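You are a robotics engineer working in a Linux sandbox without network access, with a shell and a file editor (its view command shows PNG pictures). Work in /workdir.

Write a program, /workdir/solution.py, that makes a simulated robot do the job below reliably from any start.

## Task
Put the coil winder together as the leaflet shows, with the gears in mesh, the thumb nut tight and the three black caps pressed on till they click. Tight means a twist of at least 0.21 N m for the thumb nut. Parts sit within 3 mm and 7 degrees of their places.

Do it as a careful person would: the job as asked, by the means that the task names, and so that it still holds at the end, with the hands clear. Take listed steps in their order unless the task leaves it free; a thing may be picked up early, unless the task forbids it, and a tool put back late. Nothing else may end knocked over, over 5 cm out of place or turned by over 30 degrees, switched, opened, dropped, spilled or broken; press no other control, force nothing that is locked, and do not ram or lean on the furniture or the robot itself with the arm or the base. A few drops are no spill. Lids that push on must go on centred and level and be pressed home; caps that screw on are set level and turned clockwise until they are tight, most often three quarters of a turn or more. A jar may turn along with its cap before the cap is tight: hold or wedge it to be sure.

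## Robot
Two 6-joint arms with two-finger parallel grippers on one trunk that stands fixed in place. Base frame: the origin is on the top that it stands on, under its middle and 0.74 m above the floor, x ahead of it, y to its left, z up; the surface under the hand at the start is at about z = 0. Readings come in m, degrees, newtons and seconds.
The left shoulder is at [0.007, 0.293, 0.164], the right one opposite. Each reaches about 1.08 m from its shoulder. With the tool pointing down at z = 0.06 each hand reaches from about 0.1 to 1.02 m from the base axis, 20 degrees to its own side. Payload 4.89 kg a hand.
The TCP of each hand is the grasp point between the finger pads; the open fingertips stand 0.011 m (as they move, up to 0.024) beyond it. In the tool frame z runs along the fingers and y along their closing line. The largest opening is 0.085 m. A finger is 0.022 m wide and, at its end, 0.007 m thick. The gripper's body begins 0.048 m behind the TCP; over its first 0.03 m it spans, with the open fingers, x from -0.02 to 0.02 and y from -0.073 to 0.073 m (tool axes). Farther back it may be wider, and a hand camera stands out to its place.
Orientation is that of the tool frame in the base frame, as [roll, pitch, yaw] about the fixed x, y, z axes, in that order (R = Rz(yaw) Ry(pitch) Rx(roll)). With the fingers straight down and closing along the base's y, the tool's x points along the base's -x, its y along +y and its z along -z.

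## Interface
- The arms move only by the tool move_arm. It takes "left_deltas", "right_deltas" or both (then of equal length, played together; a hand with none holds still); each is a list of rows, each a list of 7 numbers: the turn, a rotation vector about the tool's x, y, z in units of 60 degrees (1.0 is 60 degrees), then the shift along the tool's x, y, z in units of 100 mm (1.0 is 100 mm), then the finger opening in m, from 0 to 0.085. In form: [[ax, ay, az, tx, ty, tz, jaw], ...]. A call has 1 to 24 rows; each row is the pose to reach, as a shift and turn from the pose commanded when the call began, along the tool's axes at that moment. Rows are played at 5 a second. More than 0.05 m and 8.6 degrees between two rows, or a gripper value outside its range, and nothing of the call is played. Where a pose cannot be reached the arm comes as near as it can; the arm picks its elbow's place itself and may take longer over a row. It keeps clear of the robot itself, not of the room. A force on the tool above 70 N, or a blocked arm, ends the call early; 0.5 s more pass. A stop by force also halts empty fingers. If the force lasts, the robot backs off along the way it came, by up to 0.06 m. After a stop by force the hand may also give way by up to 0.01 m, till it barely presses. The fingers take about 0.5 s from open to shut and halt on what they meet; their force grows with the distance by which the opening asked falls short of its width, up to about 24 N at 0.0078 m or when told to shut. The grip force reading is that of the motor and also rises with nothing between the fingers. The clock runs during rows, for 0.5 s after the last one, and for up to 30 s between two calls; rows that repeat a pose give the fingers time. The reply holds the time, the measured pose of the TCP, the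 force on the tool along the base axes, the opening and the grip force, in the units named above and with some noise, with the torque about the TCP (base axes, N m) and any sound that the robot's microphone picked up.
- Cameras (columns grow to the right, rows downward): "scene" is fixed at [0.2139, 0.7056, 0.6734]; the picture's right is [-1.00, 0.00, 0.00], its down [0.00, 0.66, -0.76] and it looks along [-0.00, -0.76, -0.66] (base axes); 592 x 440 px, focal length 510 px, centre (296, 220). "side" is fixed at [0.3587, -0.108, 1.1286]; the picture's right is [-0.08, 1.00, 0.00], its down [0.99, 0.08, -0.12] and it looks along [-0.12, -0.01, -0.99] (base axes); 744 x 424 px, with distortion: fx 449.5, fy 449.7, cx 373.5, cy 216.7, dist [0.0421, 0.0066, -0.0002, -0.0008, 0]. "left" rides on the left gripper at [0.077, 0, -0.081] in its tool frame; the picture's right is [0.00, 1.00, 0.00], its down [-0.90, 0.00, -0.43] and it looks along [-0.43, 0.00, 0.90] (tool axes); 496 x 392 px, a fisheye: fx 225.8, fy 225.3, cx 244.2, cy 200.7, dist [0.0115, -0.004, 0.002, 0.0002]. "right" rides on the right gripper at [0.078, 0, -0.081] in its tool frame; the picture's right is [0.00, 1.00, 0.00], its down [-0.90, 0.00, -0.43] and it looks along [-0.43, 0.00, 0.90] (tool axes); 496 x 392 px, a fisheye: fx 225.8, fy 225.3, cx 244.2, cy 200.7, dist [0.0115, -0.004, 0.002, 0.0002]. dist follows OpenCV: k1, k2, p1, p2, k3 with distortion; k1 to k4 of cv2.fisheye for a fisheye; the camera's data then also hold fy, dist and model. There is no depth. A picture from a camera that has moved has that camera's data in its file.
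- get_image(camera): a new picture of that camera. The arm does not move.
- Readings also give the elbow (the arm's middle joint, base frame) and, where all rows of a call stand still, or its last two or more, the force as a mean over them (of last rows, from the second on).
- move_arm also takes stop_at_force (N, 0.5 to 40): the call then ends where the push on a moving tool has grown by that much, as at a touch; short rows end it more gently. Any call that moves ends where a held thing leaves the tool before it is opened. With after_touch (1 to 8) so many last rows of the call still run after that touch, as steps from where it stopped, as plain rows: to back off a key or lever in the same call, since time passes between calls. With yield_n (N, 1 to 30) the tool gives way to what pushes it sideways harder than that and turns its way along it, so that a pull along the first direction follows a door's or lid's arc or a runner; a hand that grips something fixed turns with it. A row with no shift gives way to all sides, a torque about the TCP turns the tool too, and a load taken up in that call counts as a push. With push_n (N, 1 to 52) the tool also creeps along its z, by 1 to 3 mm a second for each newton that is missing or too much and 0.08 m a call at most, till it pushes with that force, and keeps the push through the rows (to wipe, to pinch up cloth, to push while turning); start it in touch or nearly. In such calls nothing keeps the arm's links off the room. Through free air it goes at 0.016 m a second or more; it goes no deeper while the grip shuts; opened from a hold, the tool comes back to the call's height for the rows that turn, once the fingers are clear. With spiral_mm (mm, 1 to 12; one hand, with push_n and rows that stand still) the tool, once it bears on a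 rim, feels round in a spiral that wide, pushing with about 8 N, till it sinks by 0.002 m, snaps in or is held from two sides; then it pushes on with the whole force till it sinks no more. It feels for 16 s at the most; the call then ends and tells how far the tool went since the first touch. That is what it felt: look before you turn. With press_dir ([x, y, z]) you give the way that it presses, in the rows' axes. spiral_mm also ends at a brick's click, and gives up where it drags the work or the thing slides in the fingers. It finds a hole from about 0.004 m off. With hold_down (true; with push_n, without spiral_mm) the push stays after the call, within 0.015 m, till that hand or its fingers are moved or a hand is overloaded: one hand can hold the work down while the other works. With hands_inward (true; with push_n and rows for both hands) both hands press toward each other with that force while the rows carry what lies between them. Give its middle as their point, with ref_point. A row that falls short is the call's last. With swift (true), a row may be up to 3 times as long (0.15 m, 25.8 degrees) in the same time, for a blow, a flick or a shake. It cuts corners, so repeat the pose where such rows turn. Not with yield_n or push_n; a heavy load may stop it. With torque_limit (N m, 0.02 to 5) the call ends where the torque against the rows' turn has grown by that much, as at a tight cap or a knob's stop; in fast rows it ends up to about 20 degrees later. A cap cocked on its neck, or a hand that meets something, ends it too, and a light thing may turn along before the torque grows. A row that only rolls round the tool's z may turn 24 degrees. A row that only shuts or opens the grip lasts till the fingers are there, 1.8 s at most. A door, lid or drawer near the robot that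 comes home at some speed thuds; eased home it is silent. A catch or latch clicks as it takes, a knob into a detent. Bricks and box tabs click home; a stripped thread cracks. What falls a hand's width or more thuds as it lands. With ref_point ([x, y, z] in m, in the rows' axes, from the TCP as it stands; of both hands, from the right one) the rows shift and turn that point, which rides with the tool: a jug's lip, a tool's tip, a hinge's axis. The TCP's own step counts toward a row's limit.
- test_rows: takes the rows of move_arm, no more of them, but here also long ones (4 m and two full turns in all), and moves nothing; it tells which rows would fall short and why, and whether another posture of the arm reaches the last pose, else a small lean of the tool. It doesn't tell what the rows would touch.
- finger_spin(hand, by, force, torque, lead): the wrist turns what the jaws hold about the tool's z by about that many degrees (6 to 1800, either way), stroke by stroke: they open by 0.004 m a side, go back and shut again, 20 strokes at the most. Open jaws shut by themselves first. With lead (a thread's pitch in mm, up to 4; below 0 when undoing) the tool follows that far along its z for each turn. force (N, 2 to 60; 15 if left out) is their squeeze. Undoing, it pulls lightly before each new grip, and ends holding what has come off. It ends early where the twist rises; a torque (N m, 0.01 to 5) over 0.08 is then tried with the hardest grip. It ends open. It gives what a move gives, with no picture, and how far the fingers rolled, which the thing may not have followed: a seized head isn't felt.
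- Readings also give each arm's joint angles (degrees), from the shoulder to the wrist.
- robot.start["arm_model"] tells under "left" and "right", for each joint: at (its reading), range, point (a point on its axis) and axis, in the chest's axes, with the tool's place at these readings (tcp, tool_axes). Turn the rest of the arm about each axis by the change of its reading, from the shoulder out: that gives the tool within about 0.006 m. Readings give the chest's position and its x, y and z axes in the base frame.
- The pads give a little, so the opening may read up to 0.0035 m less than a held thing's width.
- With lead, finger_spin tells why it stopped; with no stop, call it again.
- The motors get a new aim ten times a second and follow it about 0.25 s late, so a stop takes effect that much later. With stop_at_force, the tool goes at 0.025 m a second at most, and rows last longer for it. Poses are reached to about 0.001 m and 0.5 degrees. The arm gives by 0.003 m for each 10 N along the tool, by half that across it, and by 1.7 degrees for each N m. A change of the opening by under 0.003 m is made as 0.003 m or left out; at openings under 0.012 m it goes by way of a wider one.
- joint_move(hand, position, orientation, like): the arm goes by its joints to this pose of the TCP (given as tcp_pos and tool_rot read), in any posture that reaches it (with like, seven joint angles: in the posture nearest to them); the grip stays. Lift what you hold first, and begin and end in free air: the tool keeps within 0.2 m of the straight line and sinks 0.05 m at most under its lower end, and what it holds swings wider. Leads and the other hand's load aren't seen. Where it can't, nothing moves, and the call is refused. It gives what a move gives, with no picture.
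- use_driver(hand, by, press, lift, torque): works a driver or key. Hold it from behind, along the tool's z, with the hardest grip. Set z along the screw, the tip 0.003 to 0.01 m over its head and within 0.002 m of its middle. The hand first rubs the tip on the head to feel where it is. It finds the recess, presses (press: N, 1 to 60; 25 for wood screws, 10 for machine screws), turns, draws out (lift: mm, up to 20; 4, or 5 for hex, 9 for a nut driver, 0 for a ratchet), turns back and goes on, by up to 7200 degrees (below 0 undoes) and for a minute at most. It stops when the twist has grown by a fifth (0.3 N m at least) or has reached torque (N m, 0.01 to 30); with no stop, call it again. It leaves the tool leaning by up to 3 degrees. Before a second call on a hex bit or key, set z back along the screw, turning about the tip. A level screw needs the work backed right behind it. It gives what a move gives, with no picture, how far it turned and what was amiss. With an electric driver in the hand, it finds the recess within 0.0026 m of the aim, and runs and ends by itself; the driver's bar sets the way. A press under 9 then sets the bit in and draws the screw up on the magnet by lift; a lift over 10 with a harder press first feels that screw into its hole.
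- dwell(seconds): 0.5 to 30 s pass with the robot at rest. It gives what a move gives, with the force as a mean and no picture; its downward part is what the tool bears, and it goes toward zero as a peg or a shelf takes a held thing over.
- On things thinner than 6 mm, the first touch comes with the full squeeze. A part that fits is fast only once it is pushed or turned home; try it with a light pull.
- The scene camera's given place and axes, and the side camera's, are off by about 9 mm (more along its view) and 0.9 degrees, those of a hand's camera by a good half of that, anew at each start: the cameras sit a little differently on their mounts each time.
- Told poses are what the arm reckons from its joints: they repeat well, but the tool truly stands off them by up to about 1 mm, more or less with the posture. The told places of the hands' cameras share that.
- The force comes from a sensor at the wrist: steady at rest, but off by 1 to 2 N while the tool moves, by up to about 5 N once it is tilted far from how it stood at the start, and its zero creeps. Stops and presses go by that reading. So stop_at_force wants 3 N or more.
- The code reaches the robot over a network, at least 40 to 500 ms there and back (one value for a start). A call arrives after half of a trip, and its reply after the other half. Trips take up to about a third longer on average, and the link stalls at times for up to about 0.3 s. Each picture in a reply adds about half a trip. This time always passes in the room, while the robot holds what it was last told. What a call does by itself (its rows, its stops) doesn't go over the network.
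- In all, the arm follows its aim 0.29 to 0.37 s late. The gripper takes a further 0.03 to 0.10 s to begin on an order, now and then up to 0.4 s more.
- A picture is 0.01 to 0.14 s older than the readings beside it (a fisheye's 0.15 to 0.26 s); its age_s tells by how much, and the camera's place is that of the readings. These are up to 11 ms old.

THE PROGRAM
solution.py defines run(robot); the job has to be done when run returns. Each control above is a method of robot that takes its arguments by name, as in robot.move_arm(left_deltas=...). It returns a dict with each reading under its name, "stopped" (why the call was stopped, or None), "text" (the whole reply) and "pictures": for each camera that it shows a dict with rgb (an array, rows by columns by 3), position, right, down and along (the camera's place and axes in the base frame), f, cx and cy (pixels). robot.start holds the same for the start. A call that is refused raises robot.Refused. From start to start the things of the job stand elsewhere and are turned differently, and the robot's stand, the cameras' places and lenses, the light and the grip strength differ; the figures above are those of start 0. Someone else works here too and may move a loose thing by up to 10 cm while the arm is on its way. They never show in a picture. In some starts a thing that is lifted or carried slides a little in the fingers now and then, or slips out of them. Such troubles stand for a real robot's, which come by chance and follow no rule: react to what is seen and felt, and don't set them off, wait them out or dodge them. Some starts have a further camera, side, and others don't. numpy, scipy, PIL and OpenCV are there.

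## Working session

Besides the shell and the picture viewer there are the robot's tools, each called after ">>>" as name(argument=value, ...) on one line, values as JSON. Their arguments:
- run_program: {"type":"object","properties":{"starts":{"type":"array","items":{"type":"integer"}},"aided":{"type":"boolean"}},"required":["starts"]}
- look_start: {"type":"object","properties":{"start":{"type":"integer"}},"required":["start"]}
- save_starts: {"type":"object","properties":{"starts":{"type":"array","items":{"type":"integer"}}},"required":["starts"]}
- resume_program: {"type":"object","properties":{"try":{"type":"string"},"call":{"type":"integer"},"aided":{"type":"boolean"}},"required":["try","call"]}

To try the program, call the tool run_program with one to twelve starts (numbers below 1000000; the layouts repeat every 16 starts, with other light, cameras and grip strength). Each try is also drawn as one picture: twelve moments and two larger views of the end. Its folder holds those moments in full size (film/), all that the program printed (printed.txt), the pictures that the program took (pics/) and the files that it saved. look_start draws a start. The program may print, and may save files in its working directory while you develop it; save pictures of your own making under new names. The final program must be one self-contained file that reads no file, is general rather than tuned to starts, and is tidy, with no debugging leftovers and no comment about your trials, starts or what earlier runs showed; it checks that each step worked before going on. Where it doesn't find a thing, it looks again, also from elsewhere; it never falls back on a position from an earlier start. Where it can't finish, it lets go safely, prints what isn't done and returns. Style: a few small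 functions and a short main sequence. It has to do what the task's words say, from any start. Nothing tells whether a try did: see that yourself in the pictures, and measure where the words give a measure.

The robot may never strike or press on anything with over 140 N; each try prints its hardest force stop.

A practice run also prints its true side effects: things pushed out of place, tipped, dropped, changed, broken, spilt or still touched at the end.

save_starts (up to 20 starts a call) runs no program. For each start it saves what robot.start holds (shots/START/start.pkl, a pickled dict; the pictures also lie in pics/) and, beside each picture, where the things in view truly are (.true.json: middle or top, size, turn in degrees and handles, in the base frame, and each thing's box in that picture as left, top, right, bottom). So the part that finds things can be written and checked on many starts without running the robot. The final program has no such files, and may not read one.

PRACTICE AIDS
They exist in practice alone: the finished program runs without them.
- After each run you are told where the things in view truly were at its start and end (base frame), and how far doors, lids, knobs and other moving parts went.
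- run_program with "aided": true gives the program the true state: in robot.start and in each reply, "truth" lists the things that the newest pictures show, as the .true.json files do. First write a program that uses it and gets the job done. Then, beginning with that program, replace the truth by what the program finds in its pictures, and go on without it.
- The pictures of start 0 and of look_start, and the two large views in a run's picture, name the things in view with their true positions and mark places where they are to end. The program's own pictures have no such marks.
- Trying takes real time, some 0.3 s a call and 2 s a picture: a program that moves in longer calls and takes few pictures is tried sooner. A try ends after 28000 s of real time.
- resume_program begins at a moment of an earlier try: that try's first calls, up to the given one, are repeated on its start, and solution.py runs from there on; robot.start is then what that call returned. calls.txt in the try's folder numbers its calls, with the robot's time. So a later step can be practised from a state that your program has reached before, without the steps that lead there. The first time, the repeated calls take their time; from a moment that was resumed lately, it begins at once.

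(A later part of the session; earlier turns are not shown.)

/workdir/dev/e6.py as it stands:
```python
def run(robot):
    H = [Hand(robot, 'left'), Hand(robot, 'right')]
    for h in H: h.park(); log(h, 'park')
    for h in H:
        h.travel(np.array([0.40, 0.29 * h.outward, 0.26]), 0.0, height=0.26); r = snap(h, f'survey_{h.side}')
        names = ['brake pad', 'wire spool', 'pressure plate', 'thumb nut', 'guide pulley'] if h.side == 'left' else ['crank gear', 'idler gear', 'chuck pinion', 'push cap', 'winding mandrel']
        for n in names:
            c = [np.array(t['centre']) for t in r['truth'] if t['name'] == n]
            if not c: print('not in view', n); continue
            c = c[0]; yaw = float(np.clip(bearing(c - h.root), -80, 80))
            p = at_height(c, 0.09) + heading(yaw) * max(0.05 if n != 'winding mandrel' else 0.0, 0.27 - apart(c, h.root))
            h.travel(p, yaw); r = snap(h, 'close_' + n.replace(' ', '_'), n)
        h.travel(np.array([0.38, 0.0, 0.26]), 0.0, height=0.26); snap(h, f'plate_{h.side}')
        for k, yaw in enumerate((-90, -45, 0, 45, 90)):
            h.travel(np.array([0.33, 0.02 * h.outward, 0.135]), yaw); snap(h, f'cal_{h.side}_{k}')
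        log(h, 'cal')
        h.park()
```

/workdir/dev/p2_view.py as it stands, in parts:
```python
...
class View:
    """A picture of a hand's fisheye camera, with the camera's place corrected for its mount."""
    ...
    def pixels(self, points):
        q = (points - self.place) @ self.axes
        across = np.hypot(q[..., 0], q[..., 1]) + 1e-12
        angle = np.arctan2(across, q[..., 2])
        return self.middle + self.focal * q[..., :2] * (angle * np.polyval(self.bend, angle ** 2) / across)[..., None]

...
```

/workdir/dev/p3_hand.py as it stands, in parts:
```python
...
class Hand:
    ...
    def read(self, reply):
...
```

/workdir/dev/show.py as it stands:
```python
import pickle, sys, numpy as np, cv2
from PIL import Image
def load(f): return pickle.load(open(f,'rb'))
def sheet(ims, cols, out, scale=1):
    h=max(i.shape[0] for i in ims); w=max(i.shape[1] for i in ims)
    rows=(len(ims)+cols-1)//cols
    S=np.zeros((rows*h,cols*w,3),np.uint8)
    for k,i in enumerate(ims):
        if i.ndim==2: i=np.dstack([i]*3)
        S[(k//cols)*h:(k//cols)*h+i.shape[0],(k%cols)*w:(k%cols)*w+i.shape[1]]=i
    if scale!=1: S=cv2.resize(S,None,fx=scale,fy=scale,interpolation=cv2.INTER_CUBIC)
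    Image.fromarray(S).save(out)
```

View /workdir/runs/007_start10/film.png

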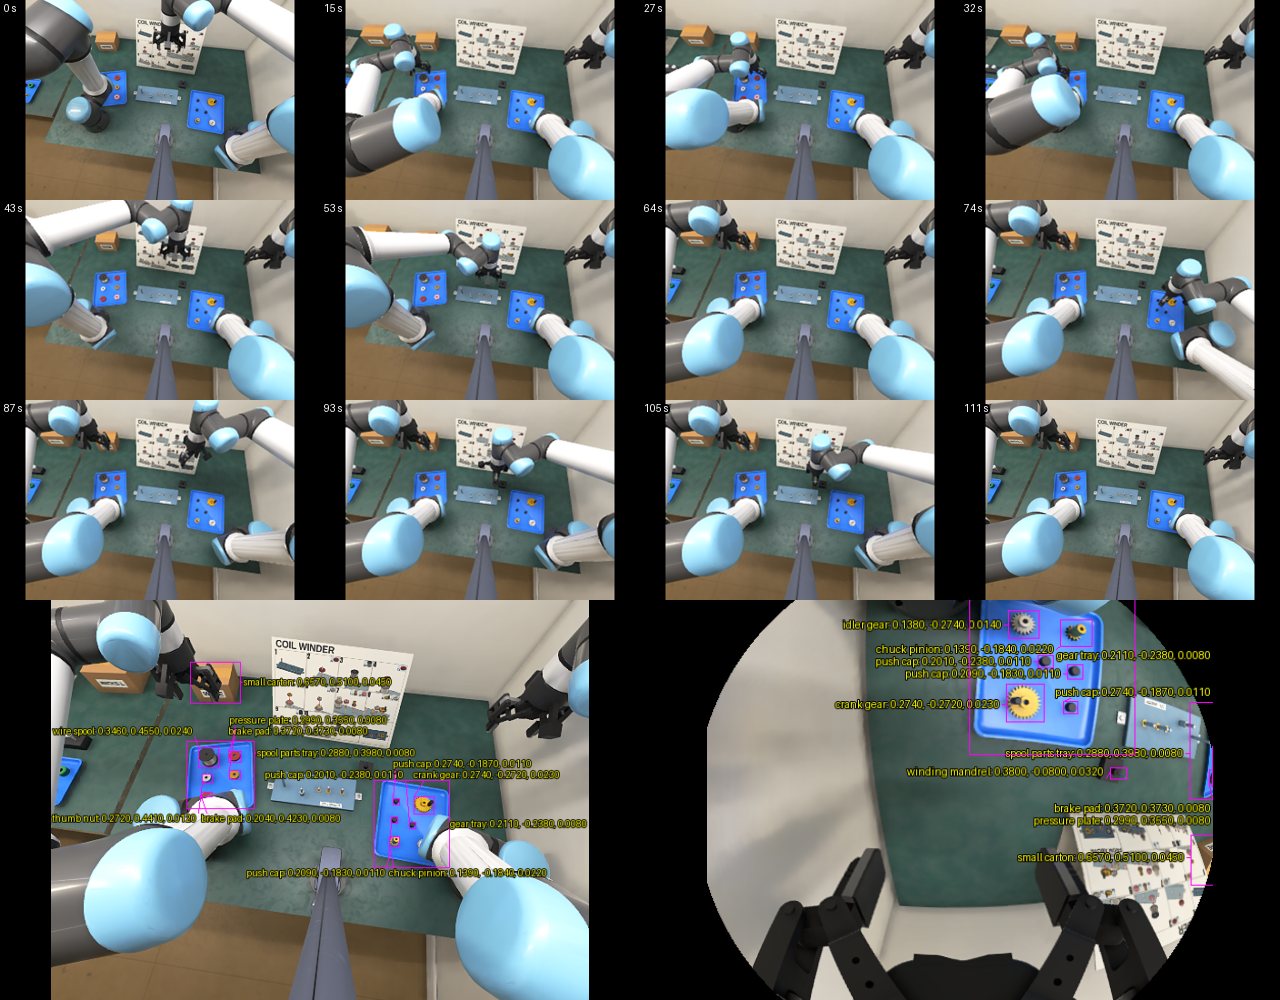

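```bash
cd /workdir; python -c "
import pickle,glob,numpy as np,os
np.set_printoptions(suppress=True,precision=4,linewidth=200)
for s in (10,11):
  for n in ['survey_right','close_crank_gear','close_idler_gear','close_chuck_pinion','close_push_cap','close_winding_mandrel','plate_right']:
    f=f'runs/007_start{s}/{n}.pkl'
    if not os.path.exists(f): print('none',f); continue
    d=pickle.load(open(f,'rb'))
    R=d['R']; print(s,n,d['p'],np.degrees(np.arctan2(R[1,1],R[0,1]))-90)
"; python - <<'E'
import pickle,numpy as np
np.set_printoptions(suppress=True,precision=4,linewidth=200)
d=pickle.load(open('/workdir/shots/10/start.pkl','rb'))
print(d.keys()); print(d['arm_model']); print(d['text'])
E
```

```text
10 survey_right [ 0.4002 -0.2902  0.2599] -0.09999999999999432
10 close_crank_gear [ 0.3154 -0.2442  0.0902] 34.999999999999986
10 close_idler_gear [ 0.2328 -0.2043  0.1332] 52.101745370013134
10 close_chuck_pinion [ 0.2332 -0.2044  0.1332] 52.102094467410126
10 close_push_cap [ 0.2345 -0.2016  0.1327] 52.002443577568556
10 close_winding_mandrel [ 0.3799 -0.08    0.0899] 46.39965093450408
10 plate_right [0.3802 0.0009 0.2602] 0.1005236032947181
11 survey_right [ 0.4007 -0.2905  0.2599] 0.40069812673864647
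11 close_crank_gear [ 0.5581 -0.3241  0.0903] 10.699301866881484
11 close_idler_gear [ 0.4271 -0.2726  0.0895] 21.800000000000026
11 close_chuck_pinion [ 0.453  -0.1802  0.0904] 31.39930185731143
11 close_push_cap [ 0.5219 -0.2068  0.0899] 24.80000000000004
11 close_winding_mandrel [ 0.4431 -0.0152  0.0895] 46.79965093450406
11 plate_right [0.3808 0.0006 0.26  ] -0.19965093290905145
dict_keys(['stopped', 'text', 'time_s', 'left_tcp_pos', 'left_tool_rot', 'left_contact_force', 'left_ft_torque', 'left_gripper_width', 'left_gripper_force', 'left_joint angles', 'left_elbow', 'right_tcp_pos', 'right_tool_rot', 'right_contact_force', 'right_ft_torque', 'right_gripper_width', 'right_gripper_force', 'right_joint angles', 'right_elbow', 'chest position', 'chest axes', 'head pan, tilt', 'pictures', 'arm_model'])
{'left': {'at': [-73.88, -10.9, 0.0, 107.36, 96.36, 90.03, -73.83], 'range': [[-170.0, 170.0], [-95.0, 112.0], [0.0, 0.0], [2.0, 164.0], [-66.0, 273.0], [-170.0, 170.0], [-175.0, 175.0]], 'point': [[0.06, 0.42, 0.0], [0.1926, 0.3817, 0.0], [0.1926, 0.3817, 0.0], [0.0444, 0.3409, 0.4174], [0.1526, 0.7151, 0.3732], [0.2746, 0.6798, 0.3732], [0.3022, 0.7757, 0.2731]], 'axis': [[0.0, 0.0, -1.0], [-0.9607, 0.2776, 0.0], [0.0, 0.0, 0.0], [-0.9607, 0.2776, 0.0], [0.9607, -0.2776, 0.0], [0.2776, 0.9607, -0.0018], [0.001, 0.0016, 1.0]], 'slides': [False, False, False, False, False, False, False], 'tcp': [0.3021, 0.7755, 0.131], 'tool_axes': [[-1.0, -0.0009, 0.001], [-0.0009, 1.0, -0.0016], [-0.001, -0.0016, -1.0]]}, 'right': {'at': [40.14, 6.81, 0.0, 87.16, 94.13, 89.98, 40.2], 'range': [[-170.0, 170.0], [-95.0, 112.0], [0.0, 0.0], [2.0, 164.0], [-66.0, 273.0], [-170.0, 170.0], [-175.0, 175.0]], 'point': [[0.06, -0.42, 0.0], [-0.029, -0.3145, 0.0], [-0.029, -0.3145, 0.0], [0.094, -0.3822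, 0.422], [0.3929, -0.1301, 0.3949], [0.311, -0.033, 0.3949], [0.3877, 0.0317, 0.2952]], 'axis': [[0.0, 0.0, 1.0], [-0.6447, 0.7644, 0.0], [0.0, 0.0, 0.0], [-0.6447, 0.7644, 0.0], [0.6447, -0.7644, 0.0], [-0.7644, -0.6447, -0.0029], [0.002, 0.0021, -1.0]], 'slides': [False, False, False, False, False, False, False], 'tcp': [0.388, 0.032, 0.1532], 'tool_axes': [[-1.0, 0.0009, -0.002], [0.0009, 1.0, 0.0021], [0.002, 0.0021, -1.0]]}}
time_s: 0.0
left_tcp_pos: [0.3023, 0.7754, 0.295]
left_tool_rot: [-179.9, -0.1, 180.0]
left_contact_force: [0.0, 0.0, 0.0]
left_ft_torque: [0.0, 0.0, 0.0]
left_gripper_width: 0.0853
left_gripper_force: 0.0
left_joint angles: [-73.9, -10.9, 0.0, 107.4, 96.4, 90.0, -73.8]
left_elbow: [0.044, 0.341, 0.581]
right_tcp_pos: [0.3879, 0.0318, 0.3171]
right_tool_rot: [179.9, 0.1, 179.9]
right_contact_force: [0.0, 0.0, 0.0]
right_ft_torque: [0.0, 0.0, 0.0]
right_gripper_width: 0.0853
right_gripper_force: 0.1
right_joint angles: [40.1, 6.8, 0.0, 87.2, 94.1, 90.0, 40.2]
right_elbow: [0.0939, -0.3821, 0.586]
chest position: [-0.0001, -0.0, 0.1639]
chest axes: [[1.0, -0.0002, 0.0], [0.0002, 1.0, 0.0], [0.0, 0.0, 1.0]]
head pan, tilt: [7.6, 67.0]
```

```bash
cd /workdir; ls shots/10 shots/10/pics; ls runs/007_start10/film runs/007_start10/pics | head -80
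```

```text
shots/10:
pics
start.pkl

shots/10/pics:
000_left.json
000_left.png
000_left.true.json
000_right.json
000_right.png
000_right.true.json
000_scene.json
000_scene.png
000_scene.true.json
000_side.json
000_side.png
000_side.true.json
runs/007_start10/film:
00_0s.png
01_15s.png
02_27s.png
03_32s.png
04_43s.png
05_53s.png
06_64s.png
07_74s.png
08_87s.png
09_93s.png
10_105s.png
11_111s.png

runs/007_start10/pics:
000_left.json
000_left.png
000_right.json
000_right.png
000_scene.json
000_scene.png
000_side.json
000_side.png
008_left.json
008_left.png
012_left.json
012_left.png
017_left.json
017_left.png
022_left.json
022_left.png
027_left.json
027_left.png
032_left.json
032_left.png
036_left.json
036_left.png
040_left.json
040_left.png
042_left.json
042_left.png
045_left.json
045_left.png
047_left.json
047_left.png
050_left.json
050_left.png
056_right.json
056_right.png
060_right.json
060_right.png
065_right.json
065_right.png
068_right.json
068_right.png
072_right.json
072_right.png
075_right.json
075_right.png
079_right.json
079_right.png
083_right.json
083_right.png
085_right.json
085_right.png
088_right.json
088_right.png
090_right.json
090_right.png
092_right.json
092_right.png
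```

```bash
cd /workdir; python - <<'E'
import sys; sys.path.insert(0,'dev')
from show import *
ims=[np.array(Image.open(f).convert('RGB')) for f in ['runs/007_start10/film/07_74s.png','runs/007_start10/pics/000_side.png','runs/007_start10/pics/068_right.png','runs/007_start10/pics/056_right.png']]
print([i.shape for i in ims])
sheet(ims,2,'v/a.png')
E
cat shots/10/pics/000_side.json
```

```text
[(400, 640, 3), (424, 744, 3), (392, 496, 3), (392, 496, 3)]
{"position": [0.2946, 0.43, 1.2], "right": [-0.9816, 0.1908, 0.0], "down": [0.1813, 0.9323, -0.3129], "along": [-0.0597, -0.3071, -0.9498], "f": 429.7, "cx": 373.5, "cy": 216.7, "fy": 429.9, "dist": [0.0421, 0.0066, -0.0002, -0.0008, 0], "model": "radial", "age_s": 0.068}
```

View /workdir/v/a.png

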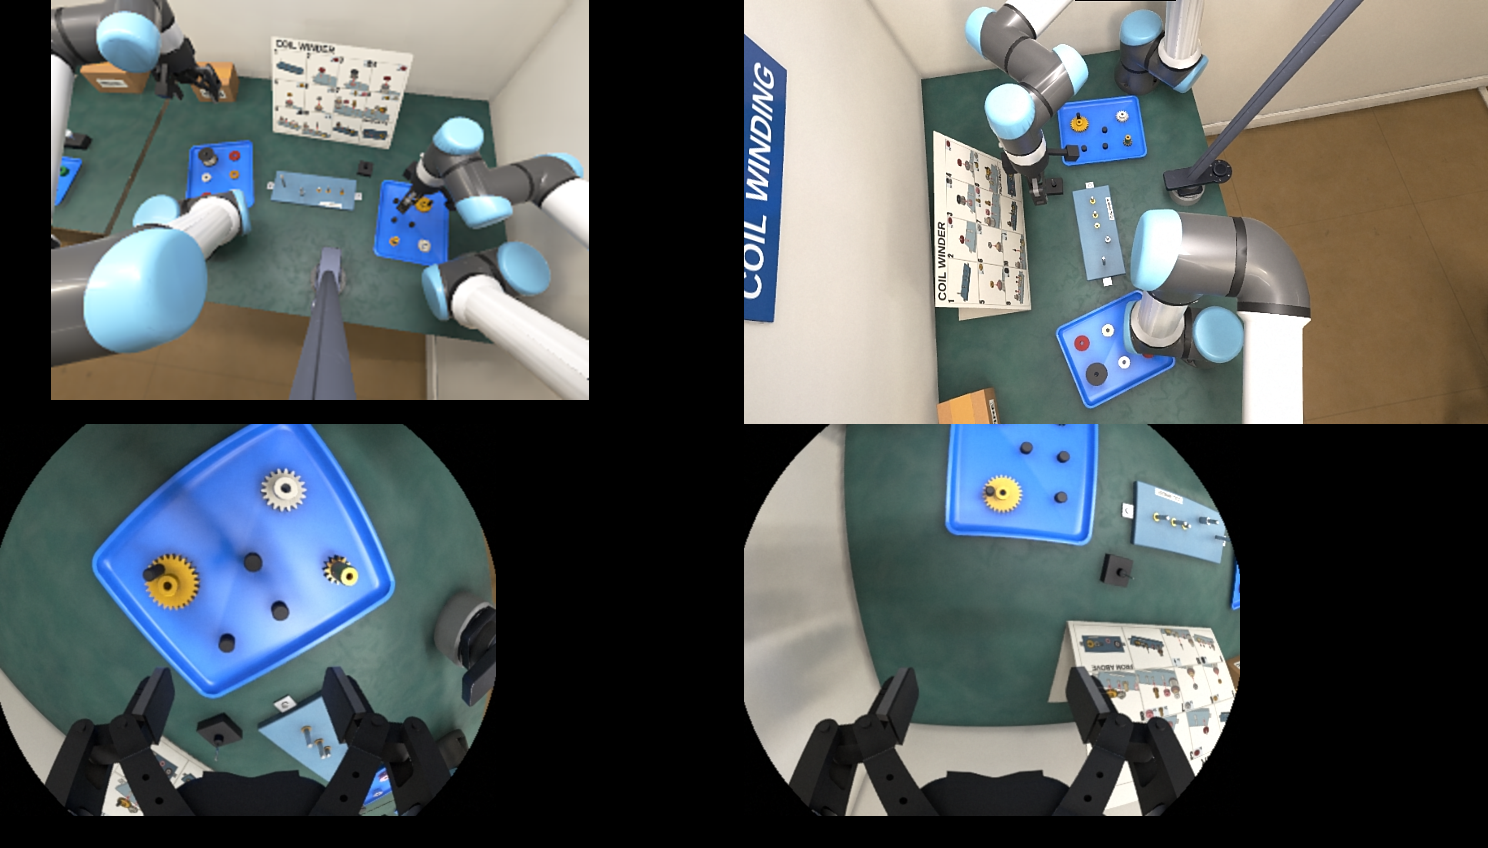

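```bash
cd /workdir; cat > dev/kin.py <<'E'
import pickle, numpy as np
from scipy.spatial.transform import Rotation as Ro
from scipy.optimize import least_squares
np.set_printoptions(suppress=True,precision=4,linewidth=200)
S=pickle.load(open('/workdir/shots/10/start.pkl','rb'))
def fk(side,q):
    m=S['arm_model'][side]; P=np.array(m['point'])+[0,0,.164]; A=np.array(m['axis']); t=np.array(m['tcp'])+[0,0,.164]; R=np.array(m['tool_axes']).T
    for j in range(7):
        if j==2: continue
        r=Ro.from_rotvec(A[j]/np.linalg.norm(A[j])*np.radians(q[j]-m['at'][j])).as_matrix()
        P[j+1:]=(P[j+1:]-P[j])@r.T+P[j]; A[j+1:]=A[j+1:]@r.T; t=r@(t-P[j])+P[j]; R=r@R
    return P,A,t,R
def tool(yaw,lean=0): return Ro.from_euler('ZY',[yaw,180-lean],degrees=True)
def ik(side,p,R,q0=None):
    q0=np.array(q0 if q0 is not None else [0,0,0,95,95,90,0],float)
    def res(q):
        P,A,t,Rr=fk(side,q); return np.r_[(t-p)*1000,Ro.from_matrix(Rr.T@R).as_rotvec()*300,q[2]]
    z=least_squares(res,q0); return z.x,np.abs(z.fun).max()
if __name__=='__main__':
    for p,y in [((0.2328,-0.2043,0.1332),52.1),((0.3154,-0.2442,0.09),35),((0.36,-0.38,0.3),0),((0.38,-0.08,0.09),46),((0.3,-0.05,0.135),46)]:
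        q,e=ik('right',np.array(p),tool(y).as_matrix(),[40,0,0,95,95,90,0]); P,A,t,R=fk('right',q); print(p,q.round(1),e.round(2)); print(P[[1,3,4,5,6]])
E
python dev/kin.py
```

```text
(0.2328, -0.2043, 0.1332) [ 22.3 -31.1  -0.  144.  113.   90.  -29.8] 0.0
[[ 0.0076 -0.2923  0.164 ]
 [-0.1455 -0.4967  0.5281]
 [ 0.1884 -0.3598  0.3752]
 [ 0.1402 -0.2423  0.3752]
 [ 0.2328 -0.2043  0.2752]]
(0.3154, -0.2442, 0.09) [  8.9 -18.4  -0.  145.3 126.9  90.  -26.1] 0.0
[[ 0.0385 -0.2837  0.164 ]
 [-0.0733 -0.4339  0.5674]
 [ 0.2363 -0.3852  0.332 ]
 [ 0.2165 -0.2597  0.332 ]
 [ 0.3154 -0.2442  0.232 ]]
(0.36, -0.38, 0.3) [-18.7 -31.2   0.  119.1  87.9  90.  -18.7] 0.0
[[ 0.1042 -0.2892  0.164 ]
 [-0.1465 -0.3428  0.5274]
 [ 0.2245 -0.4683  0.542 ]
 [ 0.2652 -0.3479  0.542 ]
 [ 0.36   -0.38    0.442 ]]
(0.38, -0.08, 0.09) [ 30.1   6.6  -0.  123.8 130.4  90.  -15.9] 0.0
[[-0.0091 -0.3005  0.164 ]
 [ 0.0988 -0.3895  0.5862]
 [ 0.357  -0.2401  0.332 ]
 [ 0.2934 -0.1301  0.332 ]
 [ 0.38   -0.08    0.232 ]]
(0.3, -0.05, 0.135) [ 39.3  -1.3  -0.  124.  122.7  90.   -6.7] 0.0
[[-0.0275 -0.3133  0.164 ]
 [ 0.0481 -0.4207  0.5889]
 [ 0.3031 -0.2117  0.377 ]
 [ 0.2226 -0.1134  0.377 ]
 [ 0.3    -0.05    0.277 ]]
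```

```bash
cd /workdir; python - <<'E'
import json,numpy as np
c=json.load(open('shots/10/pics/000_side.json'))
for u,v in [(178,78),(374,51),(195,320)]:
    d=np.array(c['right'])*(u-c['cx'])/c['f']+np.array(c['down'])*(v-c['cy'])/c['f']+np.array(c['along'])
    p=np.array(c['position']); print(p-d*p[2]/d[2])
E
cat > dev/walls.py <<'E'
import sys,pickle,json; sys.path.insert(0,'dev')
from show import *
for f in ('p1_head','p2_view'): exec(open(f'dev/{f}.py').read())
ims=[]
for s in range(16):
    S=load(f'shots/{s}/start.pkl')
    xs=np.arange(-0.3,1.0,0.004); ys=np.arange(-1.0,1.0,0.004)
    P=np.stack([*np.meshgrid(xs[::-1],ys[::-1],indexing='ij'),np.zeros((len(xs),len(ys)))],-1)
    c=S['pictures'].get('side') or S['pictures']['scene']
    q=(P-c['position'])@np.array([c['right'],c['down'],c['along']]).T
    px=(q[...,:2]/q[...,2:]); r2=(px**2).sum(-1,keepdims=True)
    if 'dist' in c: px=px*(1+c['dist'][0]*r2+c['dist'][1]*r2**2)
    px=px*c['f']+[c['cx'],c['cy']]
    im=cv2.remap(c['rgb'],px[...,0].astype(np.float32),px[...,1].astype(np.float32),cv2.INTER_LINEAR)
    for y in (-0.5,-0.6,-0.7,0.5,0.6,0.7):
        k=int((1-y)/0.004); im[::4,k]=(255,0,0)
    for x in (0,0.7,0.8): im[int((1-x)/0.004),::4]=(255,0,0)
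    cv2.putText(im,str(s),(5,20),0,0.7,(255,255,0),2)
    ims.append(im)
sheet(ims,4,'v/a.png')
E
python dev/walls.py
```

```text
[ 0.75884522 -0.55233461  0.        ]
[ 0.105361   -0.53445386  0.        ]
[0.75310429 0.24007109 0.        ]
```

View /workdir/v/a.png

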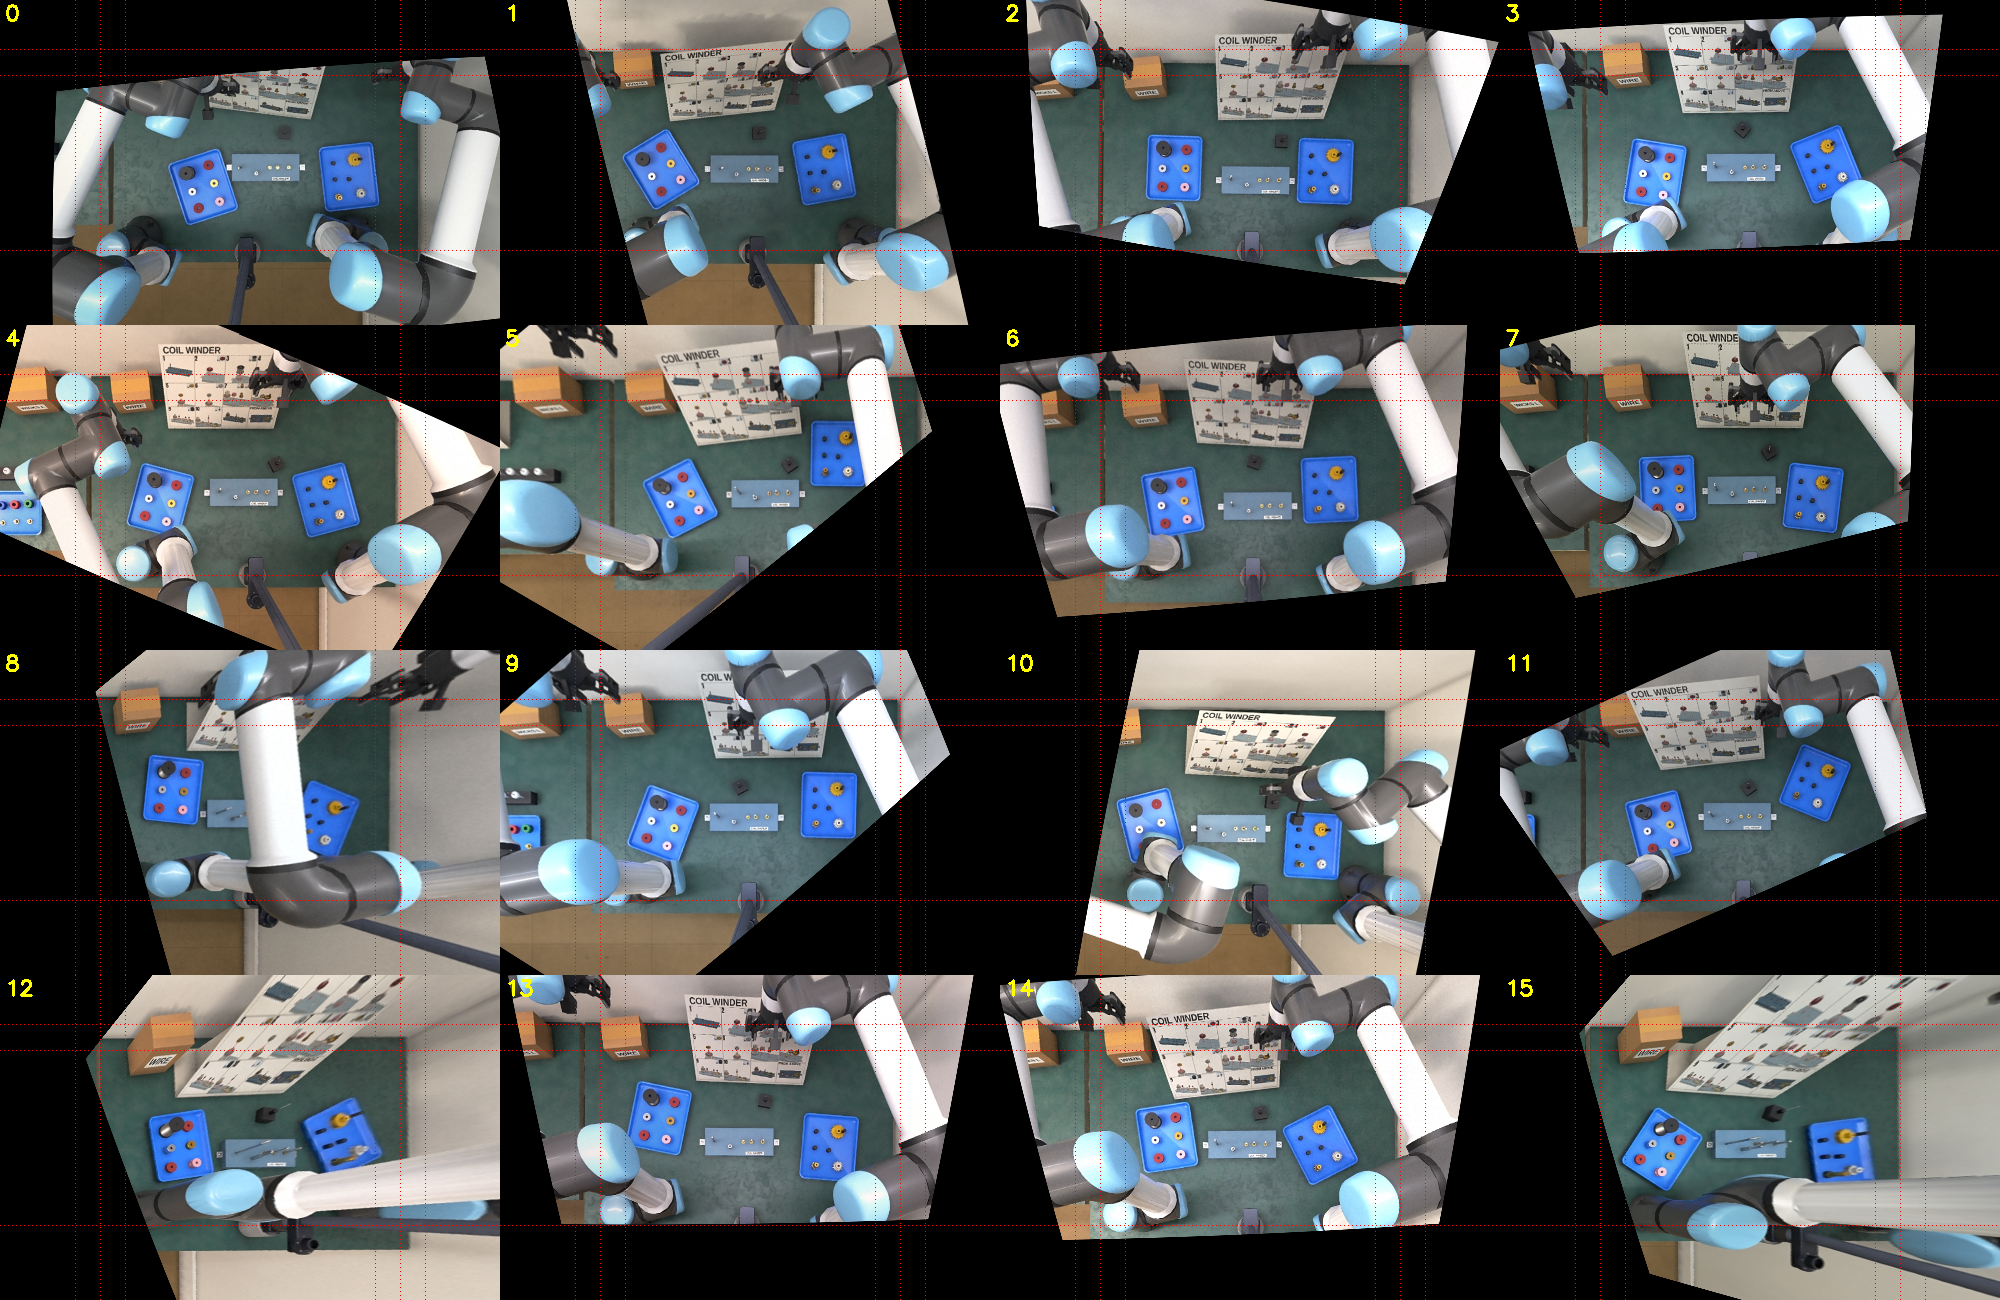

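```bash
cd /workdir; cat > dev/common.py <<'E'
import sys,pickle,json,glob,os,time; sys.path.insert(0,'/workdir/dev')
from show import *
np.set_printoptions(suppress=True,precision=4,linewidth=200)
STARTS=[1,2,3,4,5,6,8,9,10,11,13,15]
E
cat > dev/t1.py <<'E'
from common import *
for f in ('p1_head','p2_view'): exec(open(f'/workdir/dev/{f}.py').read())
names=['brake pad', 'wire spool', 'pressure plate', 'thumb nut', 'guide pulley','crank gear', 'idler gear', 'chuck pinion', 'push cap', 'winding mandrel']
ims=[]
for n in names:
  for s in STARTS:
    f=f'/workdir/runs/007_start{s}/close_{n.replace(" ","_")}.pkl'
    if not os.path.exists(f): ims.append(np.zeros((10,10,3),np.uint8)); continue
    d=load(f); v=View(d['pic'],np.zeros(6))
    c=np.array([t['centre'] for t in d['truth'] if t['name']==n][0])
    px=v.pixels(c).round().astype(int); h=52
    im=np.pad(d['pic']['rgb'],((h,h),(h,h),(0,0)))[px[1]:px[1]+2*h,px[0]:px[0]+2*h][::-1,::-1]
    ims.append(cv2.resize(im,None,fx=1.5,fy=1.5,interpolation=cv2.INTER_CUBIC))
sheet(ims,12,'/workdir/v/a.png')
E
cd dev; python t1.py
```

```text
(no output)
```

View /workdir/v/a.png

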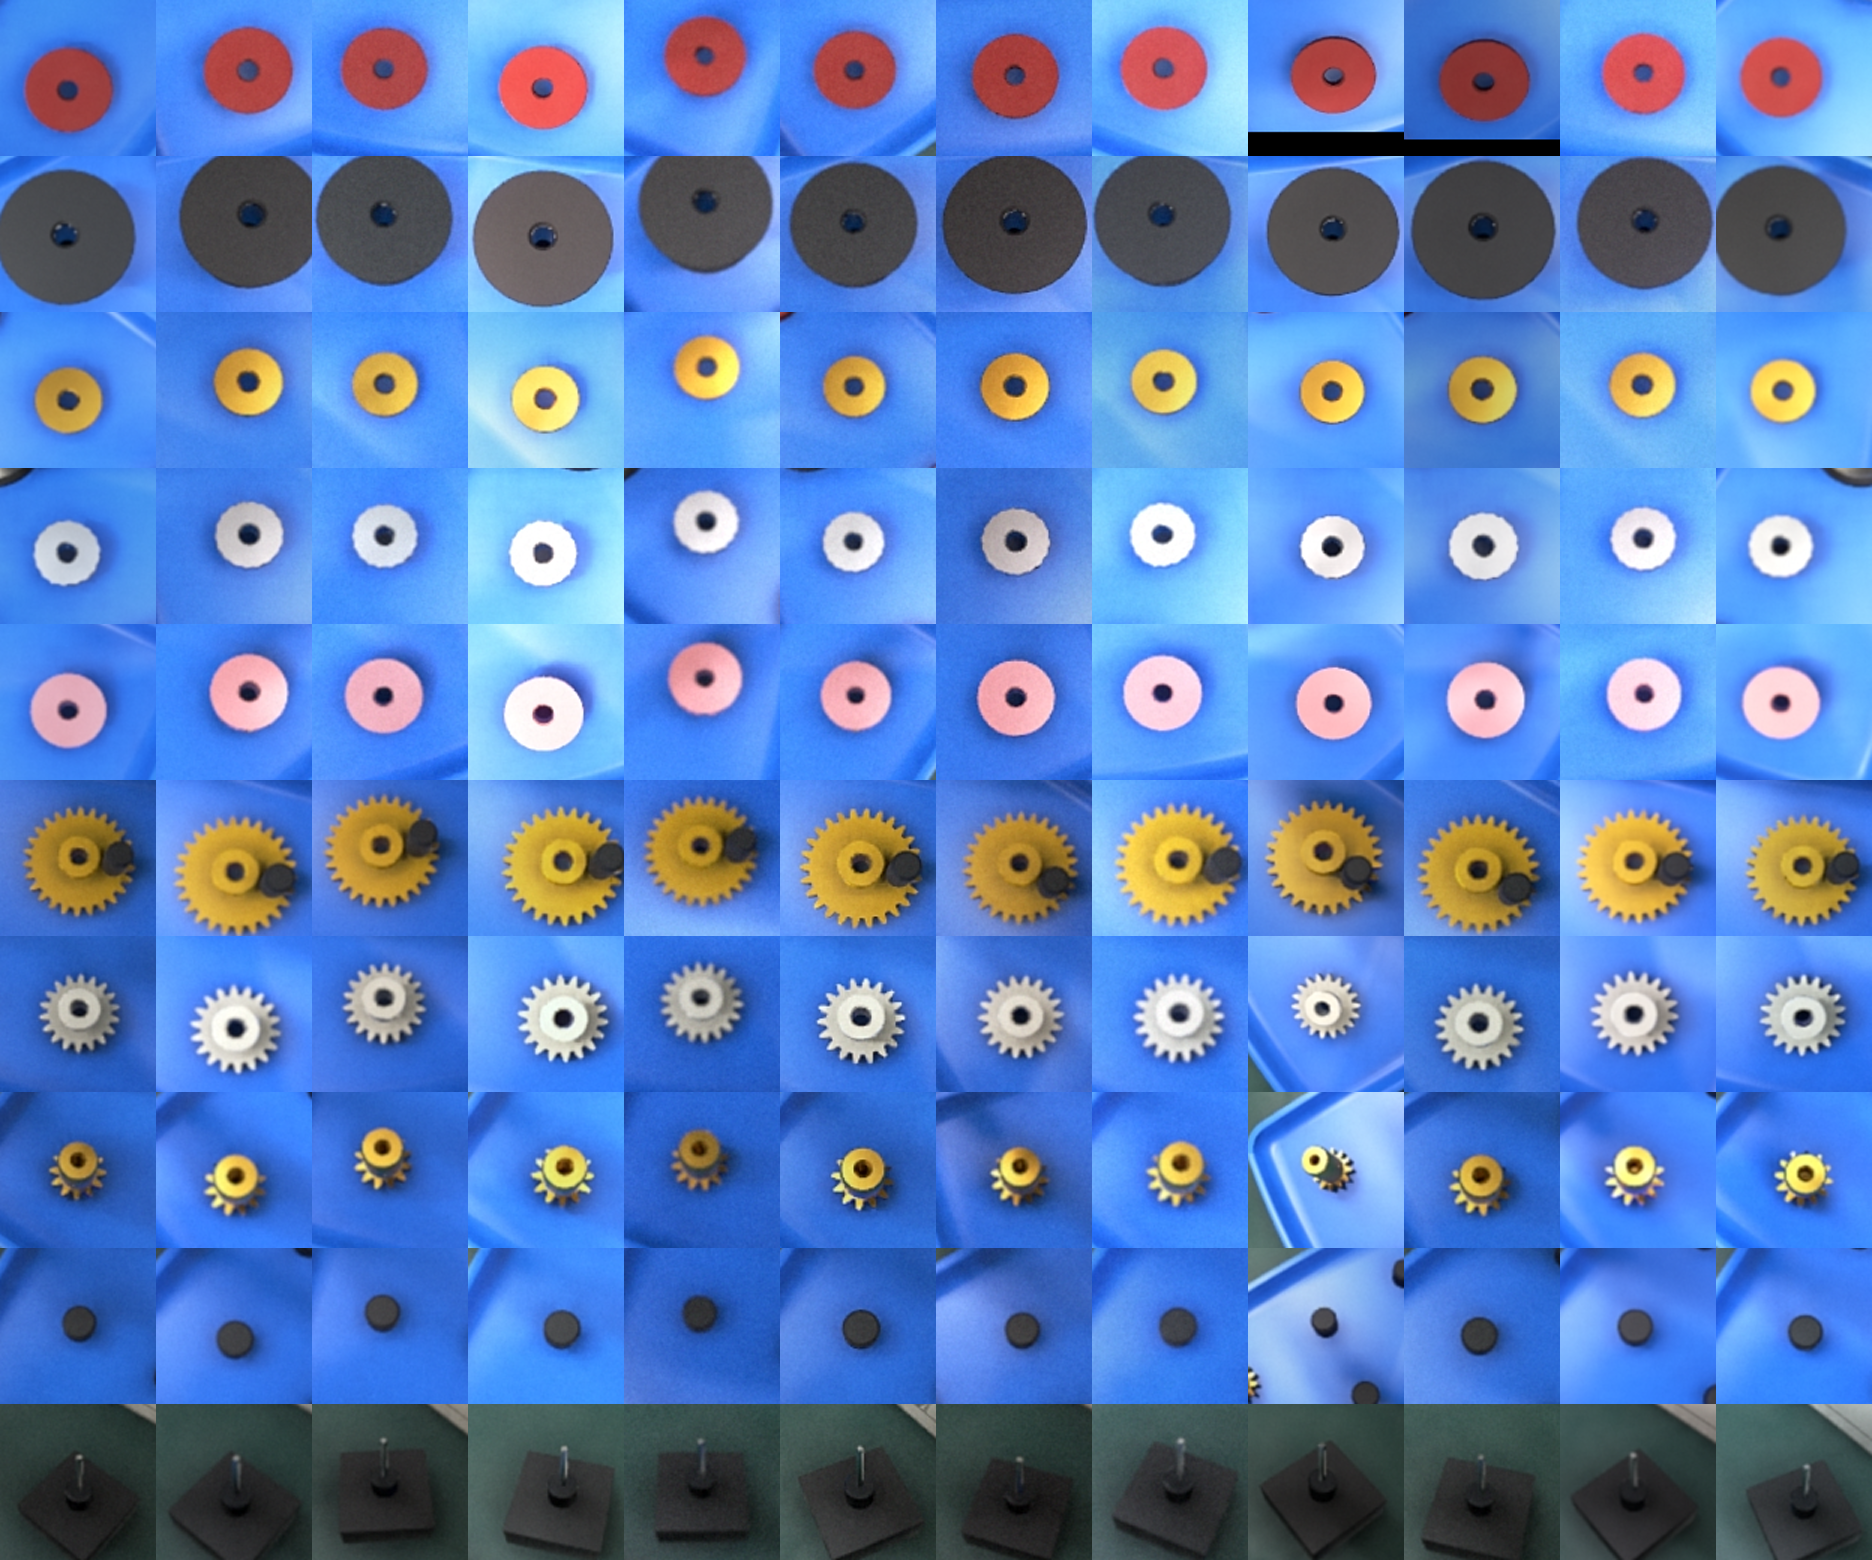

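```bash
cd /workdir/dev; cat > t2.py <<'E'
from common import *
ims=[]
for s in (1,10):
  for n in ['survey_left','survey_right','plate_left','cal_left_0','cal_left_2','cal_left_4']:
    ims.append(load(f'/workdir/runs/007_start{s}/{n}.pkl')['pic']['rgb'][::-1,::-1])
sheet(ims,3,'/workdir/v/a.png')
E
python t2.py; cat ba2.py
```

```text
from ba import *
d='../runs/003_start0/'
pics={s:[load(d+f'base_{s}_{k}.pkl')['pic'] for k in range(12)] for s in ('left','right')}
# model params: L/2 W/2 z  lab u0 u1 v0 v1  washer u1 u2 u3 v r dz
M0=np.array([.134,.054,.014,.025,.095,-.052,-.039,.016,.047,.092,0,.007,.002])
def model(M):
    L,W,z,u0,u1,v0,v1,w1,w2,w3,wv,r,dz=M
    P=[];N=[];K=[]
    def line(a,b,n,nn,kind,zz):
        for t in np.linspace(0.08,0.92,nn): P.append([a[0]+(b[0]-a[0])*t,a[1]+(b[1]-a[1])*t,zz]); N.append(n+[0]); K.append(kind)
    line((-L,W),(L,W),[0,1],24,0,z); line((-L,-W),(0.02,-W),[0,-1],16,0,z); line((0.1,-W),(L,-W),[0,-1],4,0,z)
    for s in (1,-1):
        line((s*L,0.016),(s*L,W),[s,0],6,0,z); line((s*L,-0.016),(s*L,-W),[s,0],6,0,z)
    line((u0,v1),(u1,v1),[0,1],12,1,z); line((u0,v0+.002),(u0,v1-.002),[-1,0],3,1,z); line((u1,v0+.002),(u1,v1-.002),[1,0],3,1,z)
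    for w in (w1,w2,w3):
        for a in np.arange(12)*np.pi/6: P.append([w+r*np.cos(a),wv+r*np.sin(a),z+dz]); N.append([np.cos(a),np.sin(a),0]); K.append(2)
    return np.array(P),np.array(N,float),np.array(K)
def world(b,P,shift=True):
    return Rot.from_euler('z',b[2]).apply(P)+(np.array([b[0],b[1],0]) if shift else 0)
Wt=[[0,0,1],[1,0,0],[1,0,-1]]
def measure(pic,cal,b,M,reach,kinds):
    P,N,K=model(M); out=[]
    for k in kinds:
        i=np.where(K==k)[0]
        q,n,ok=edge(pic,cal,world(b,P[i]),world(b,N[i],False),reach,Wt[k])
        if k==2:
            C=pose(pic,cal)[0]; v=C-world(b,P[i]); v/=np.linalg.norm(v,axis=1)[:,None]
            ok&=(world(b,N[i],False)*v).sum(1)>-0.05
        out.append((i[ok],q[ok],n[ok]))
    return [np.concatenate(x) for x in zip(*out)]
X={s:np.array([0,0,0,0,0,0,0.327,-0.069,-np.pi/2]) for s in pics}; M=M0.copy()
for it,(reach,kinds,free) in enumerate([(14,[0],0),(10,[0],0),(6,[0],0),(4,[0,1,2],1),(3,[0,1,2],1),(2,[0,1,2],1),(2,[0,1,2],1)]):
    obs={s:[measure(p,X[s][:6],X[s][6:],M,reach,kinds) for p in pics[s]] for s in pics}
    def res(x,split=False):
        Mm=x[18:] if free else M; P=model(Mm)[0]; r=[]
        for j,s in enumerate(pics):
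            y=x[9*j:9*j+9]; Pw=world(y[6:],P)
            for p,(i,q,n) in zip(pics[s],obs[s]): r.append(((proj(p,y[:6],Pw[i])-q)*n).sum(1))
        if split: return r
        return np.concatenate(r+[(x[18:]-M0)*30,(x[20:21]-.014)*1e5,x[:3]*10,x[9:12]*10])
    x=least_squares(res,np.r_[X['left'],X['right'],M],loss='cauchy',f_scale=max(0.25,reach/8),x_scale=1e-3).x
    X={'left':x[:9],'right':x[9:18]}; M=x[18:] if free else M
    print(it,np.median(abs(res(x))).round(3))
np.set_printoptions(suppress=True,linewidth=200)
for s in X: print(s,(X[s][:3]*1e3).round(2),np.degrees(X[s][3:6]).round(3),(X[s][6:8]*1e3).round(2),np.degrees(X[s][8]).round(3))
print((M*1e3).round(2))
print([round(float(np.median(abs(r))),2) for r in res(x,True)])
# per-view shift of the plate
P=model(M)[0]
for s in pics:
    for p,(i,q,n) in zip(pics[s],obs[s]):
        f=lambda b:((proj(p,X[s][:6],world(X[s][6:]+[b[0],b[1],b[3]],P)[i]+[0,0,b[2]])-q)*n).sum(1)
        b=least_squares(f,np.zeros(4),loss='cauchy',f_scale=.25,x_scale=1e-3).x
        print(s,len(i),(b*1e3).round(2),np.median(abs(f(b))).round(2))
pickle.dump((X,M),open('cal0.pkl','wb'))
```

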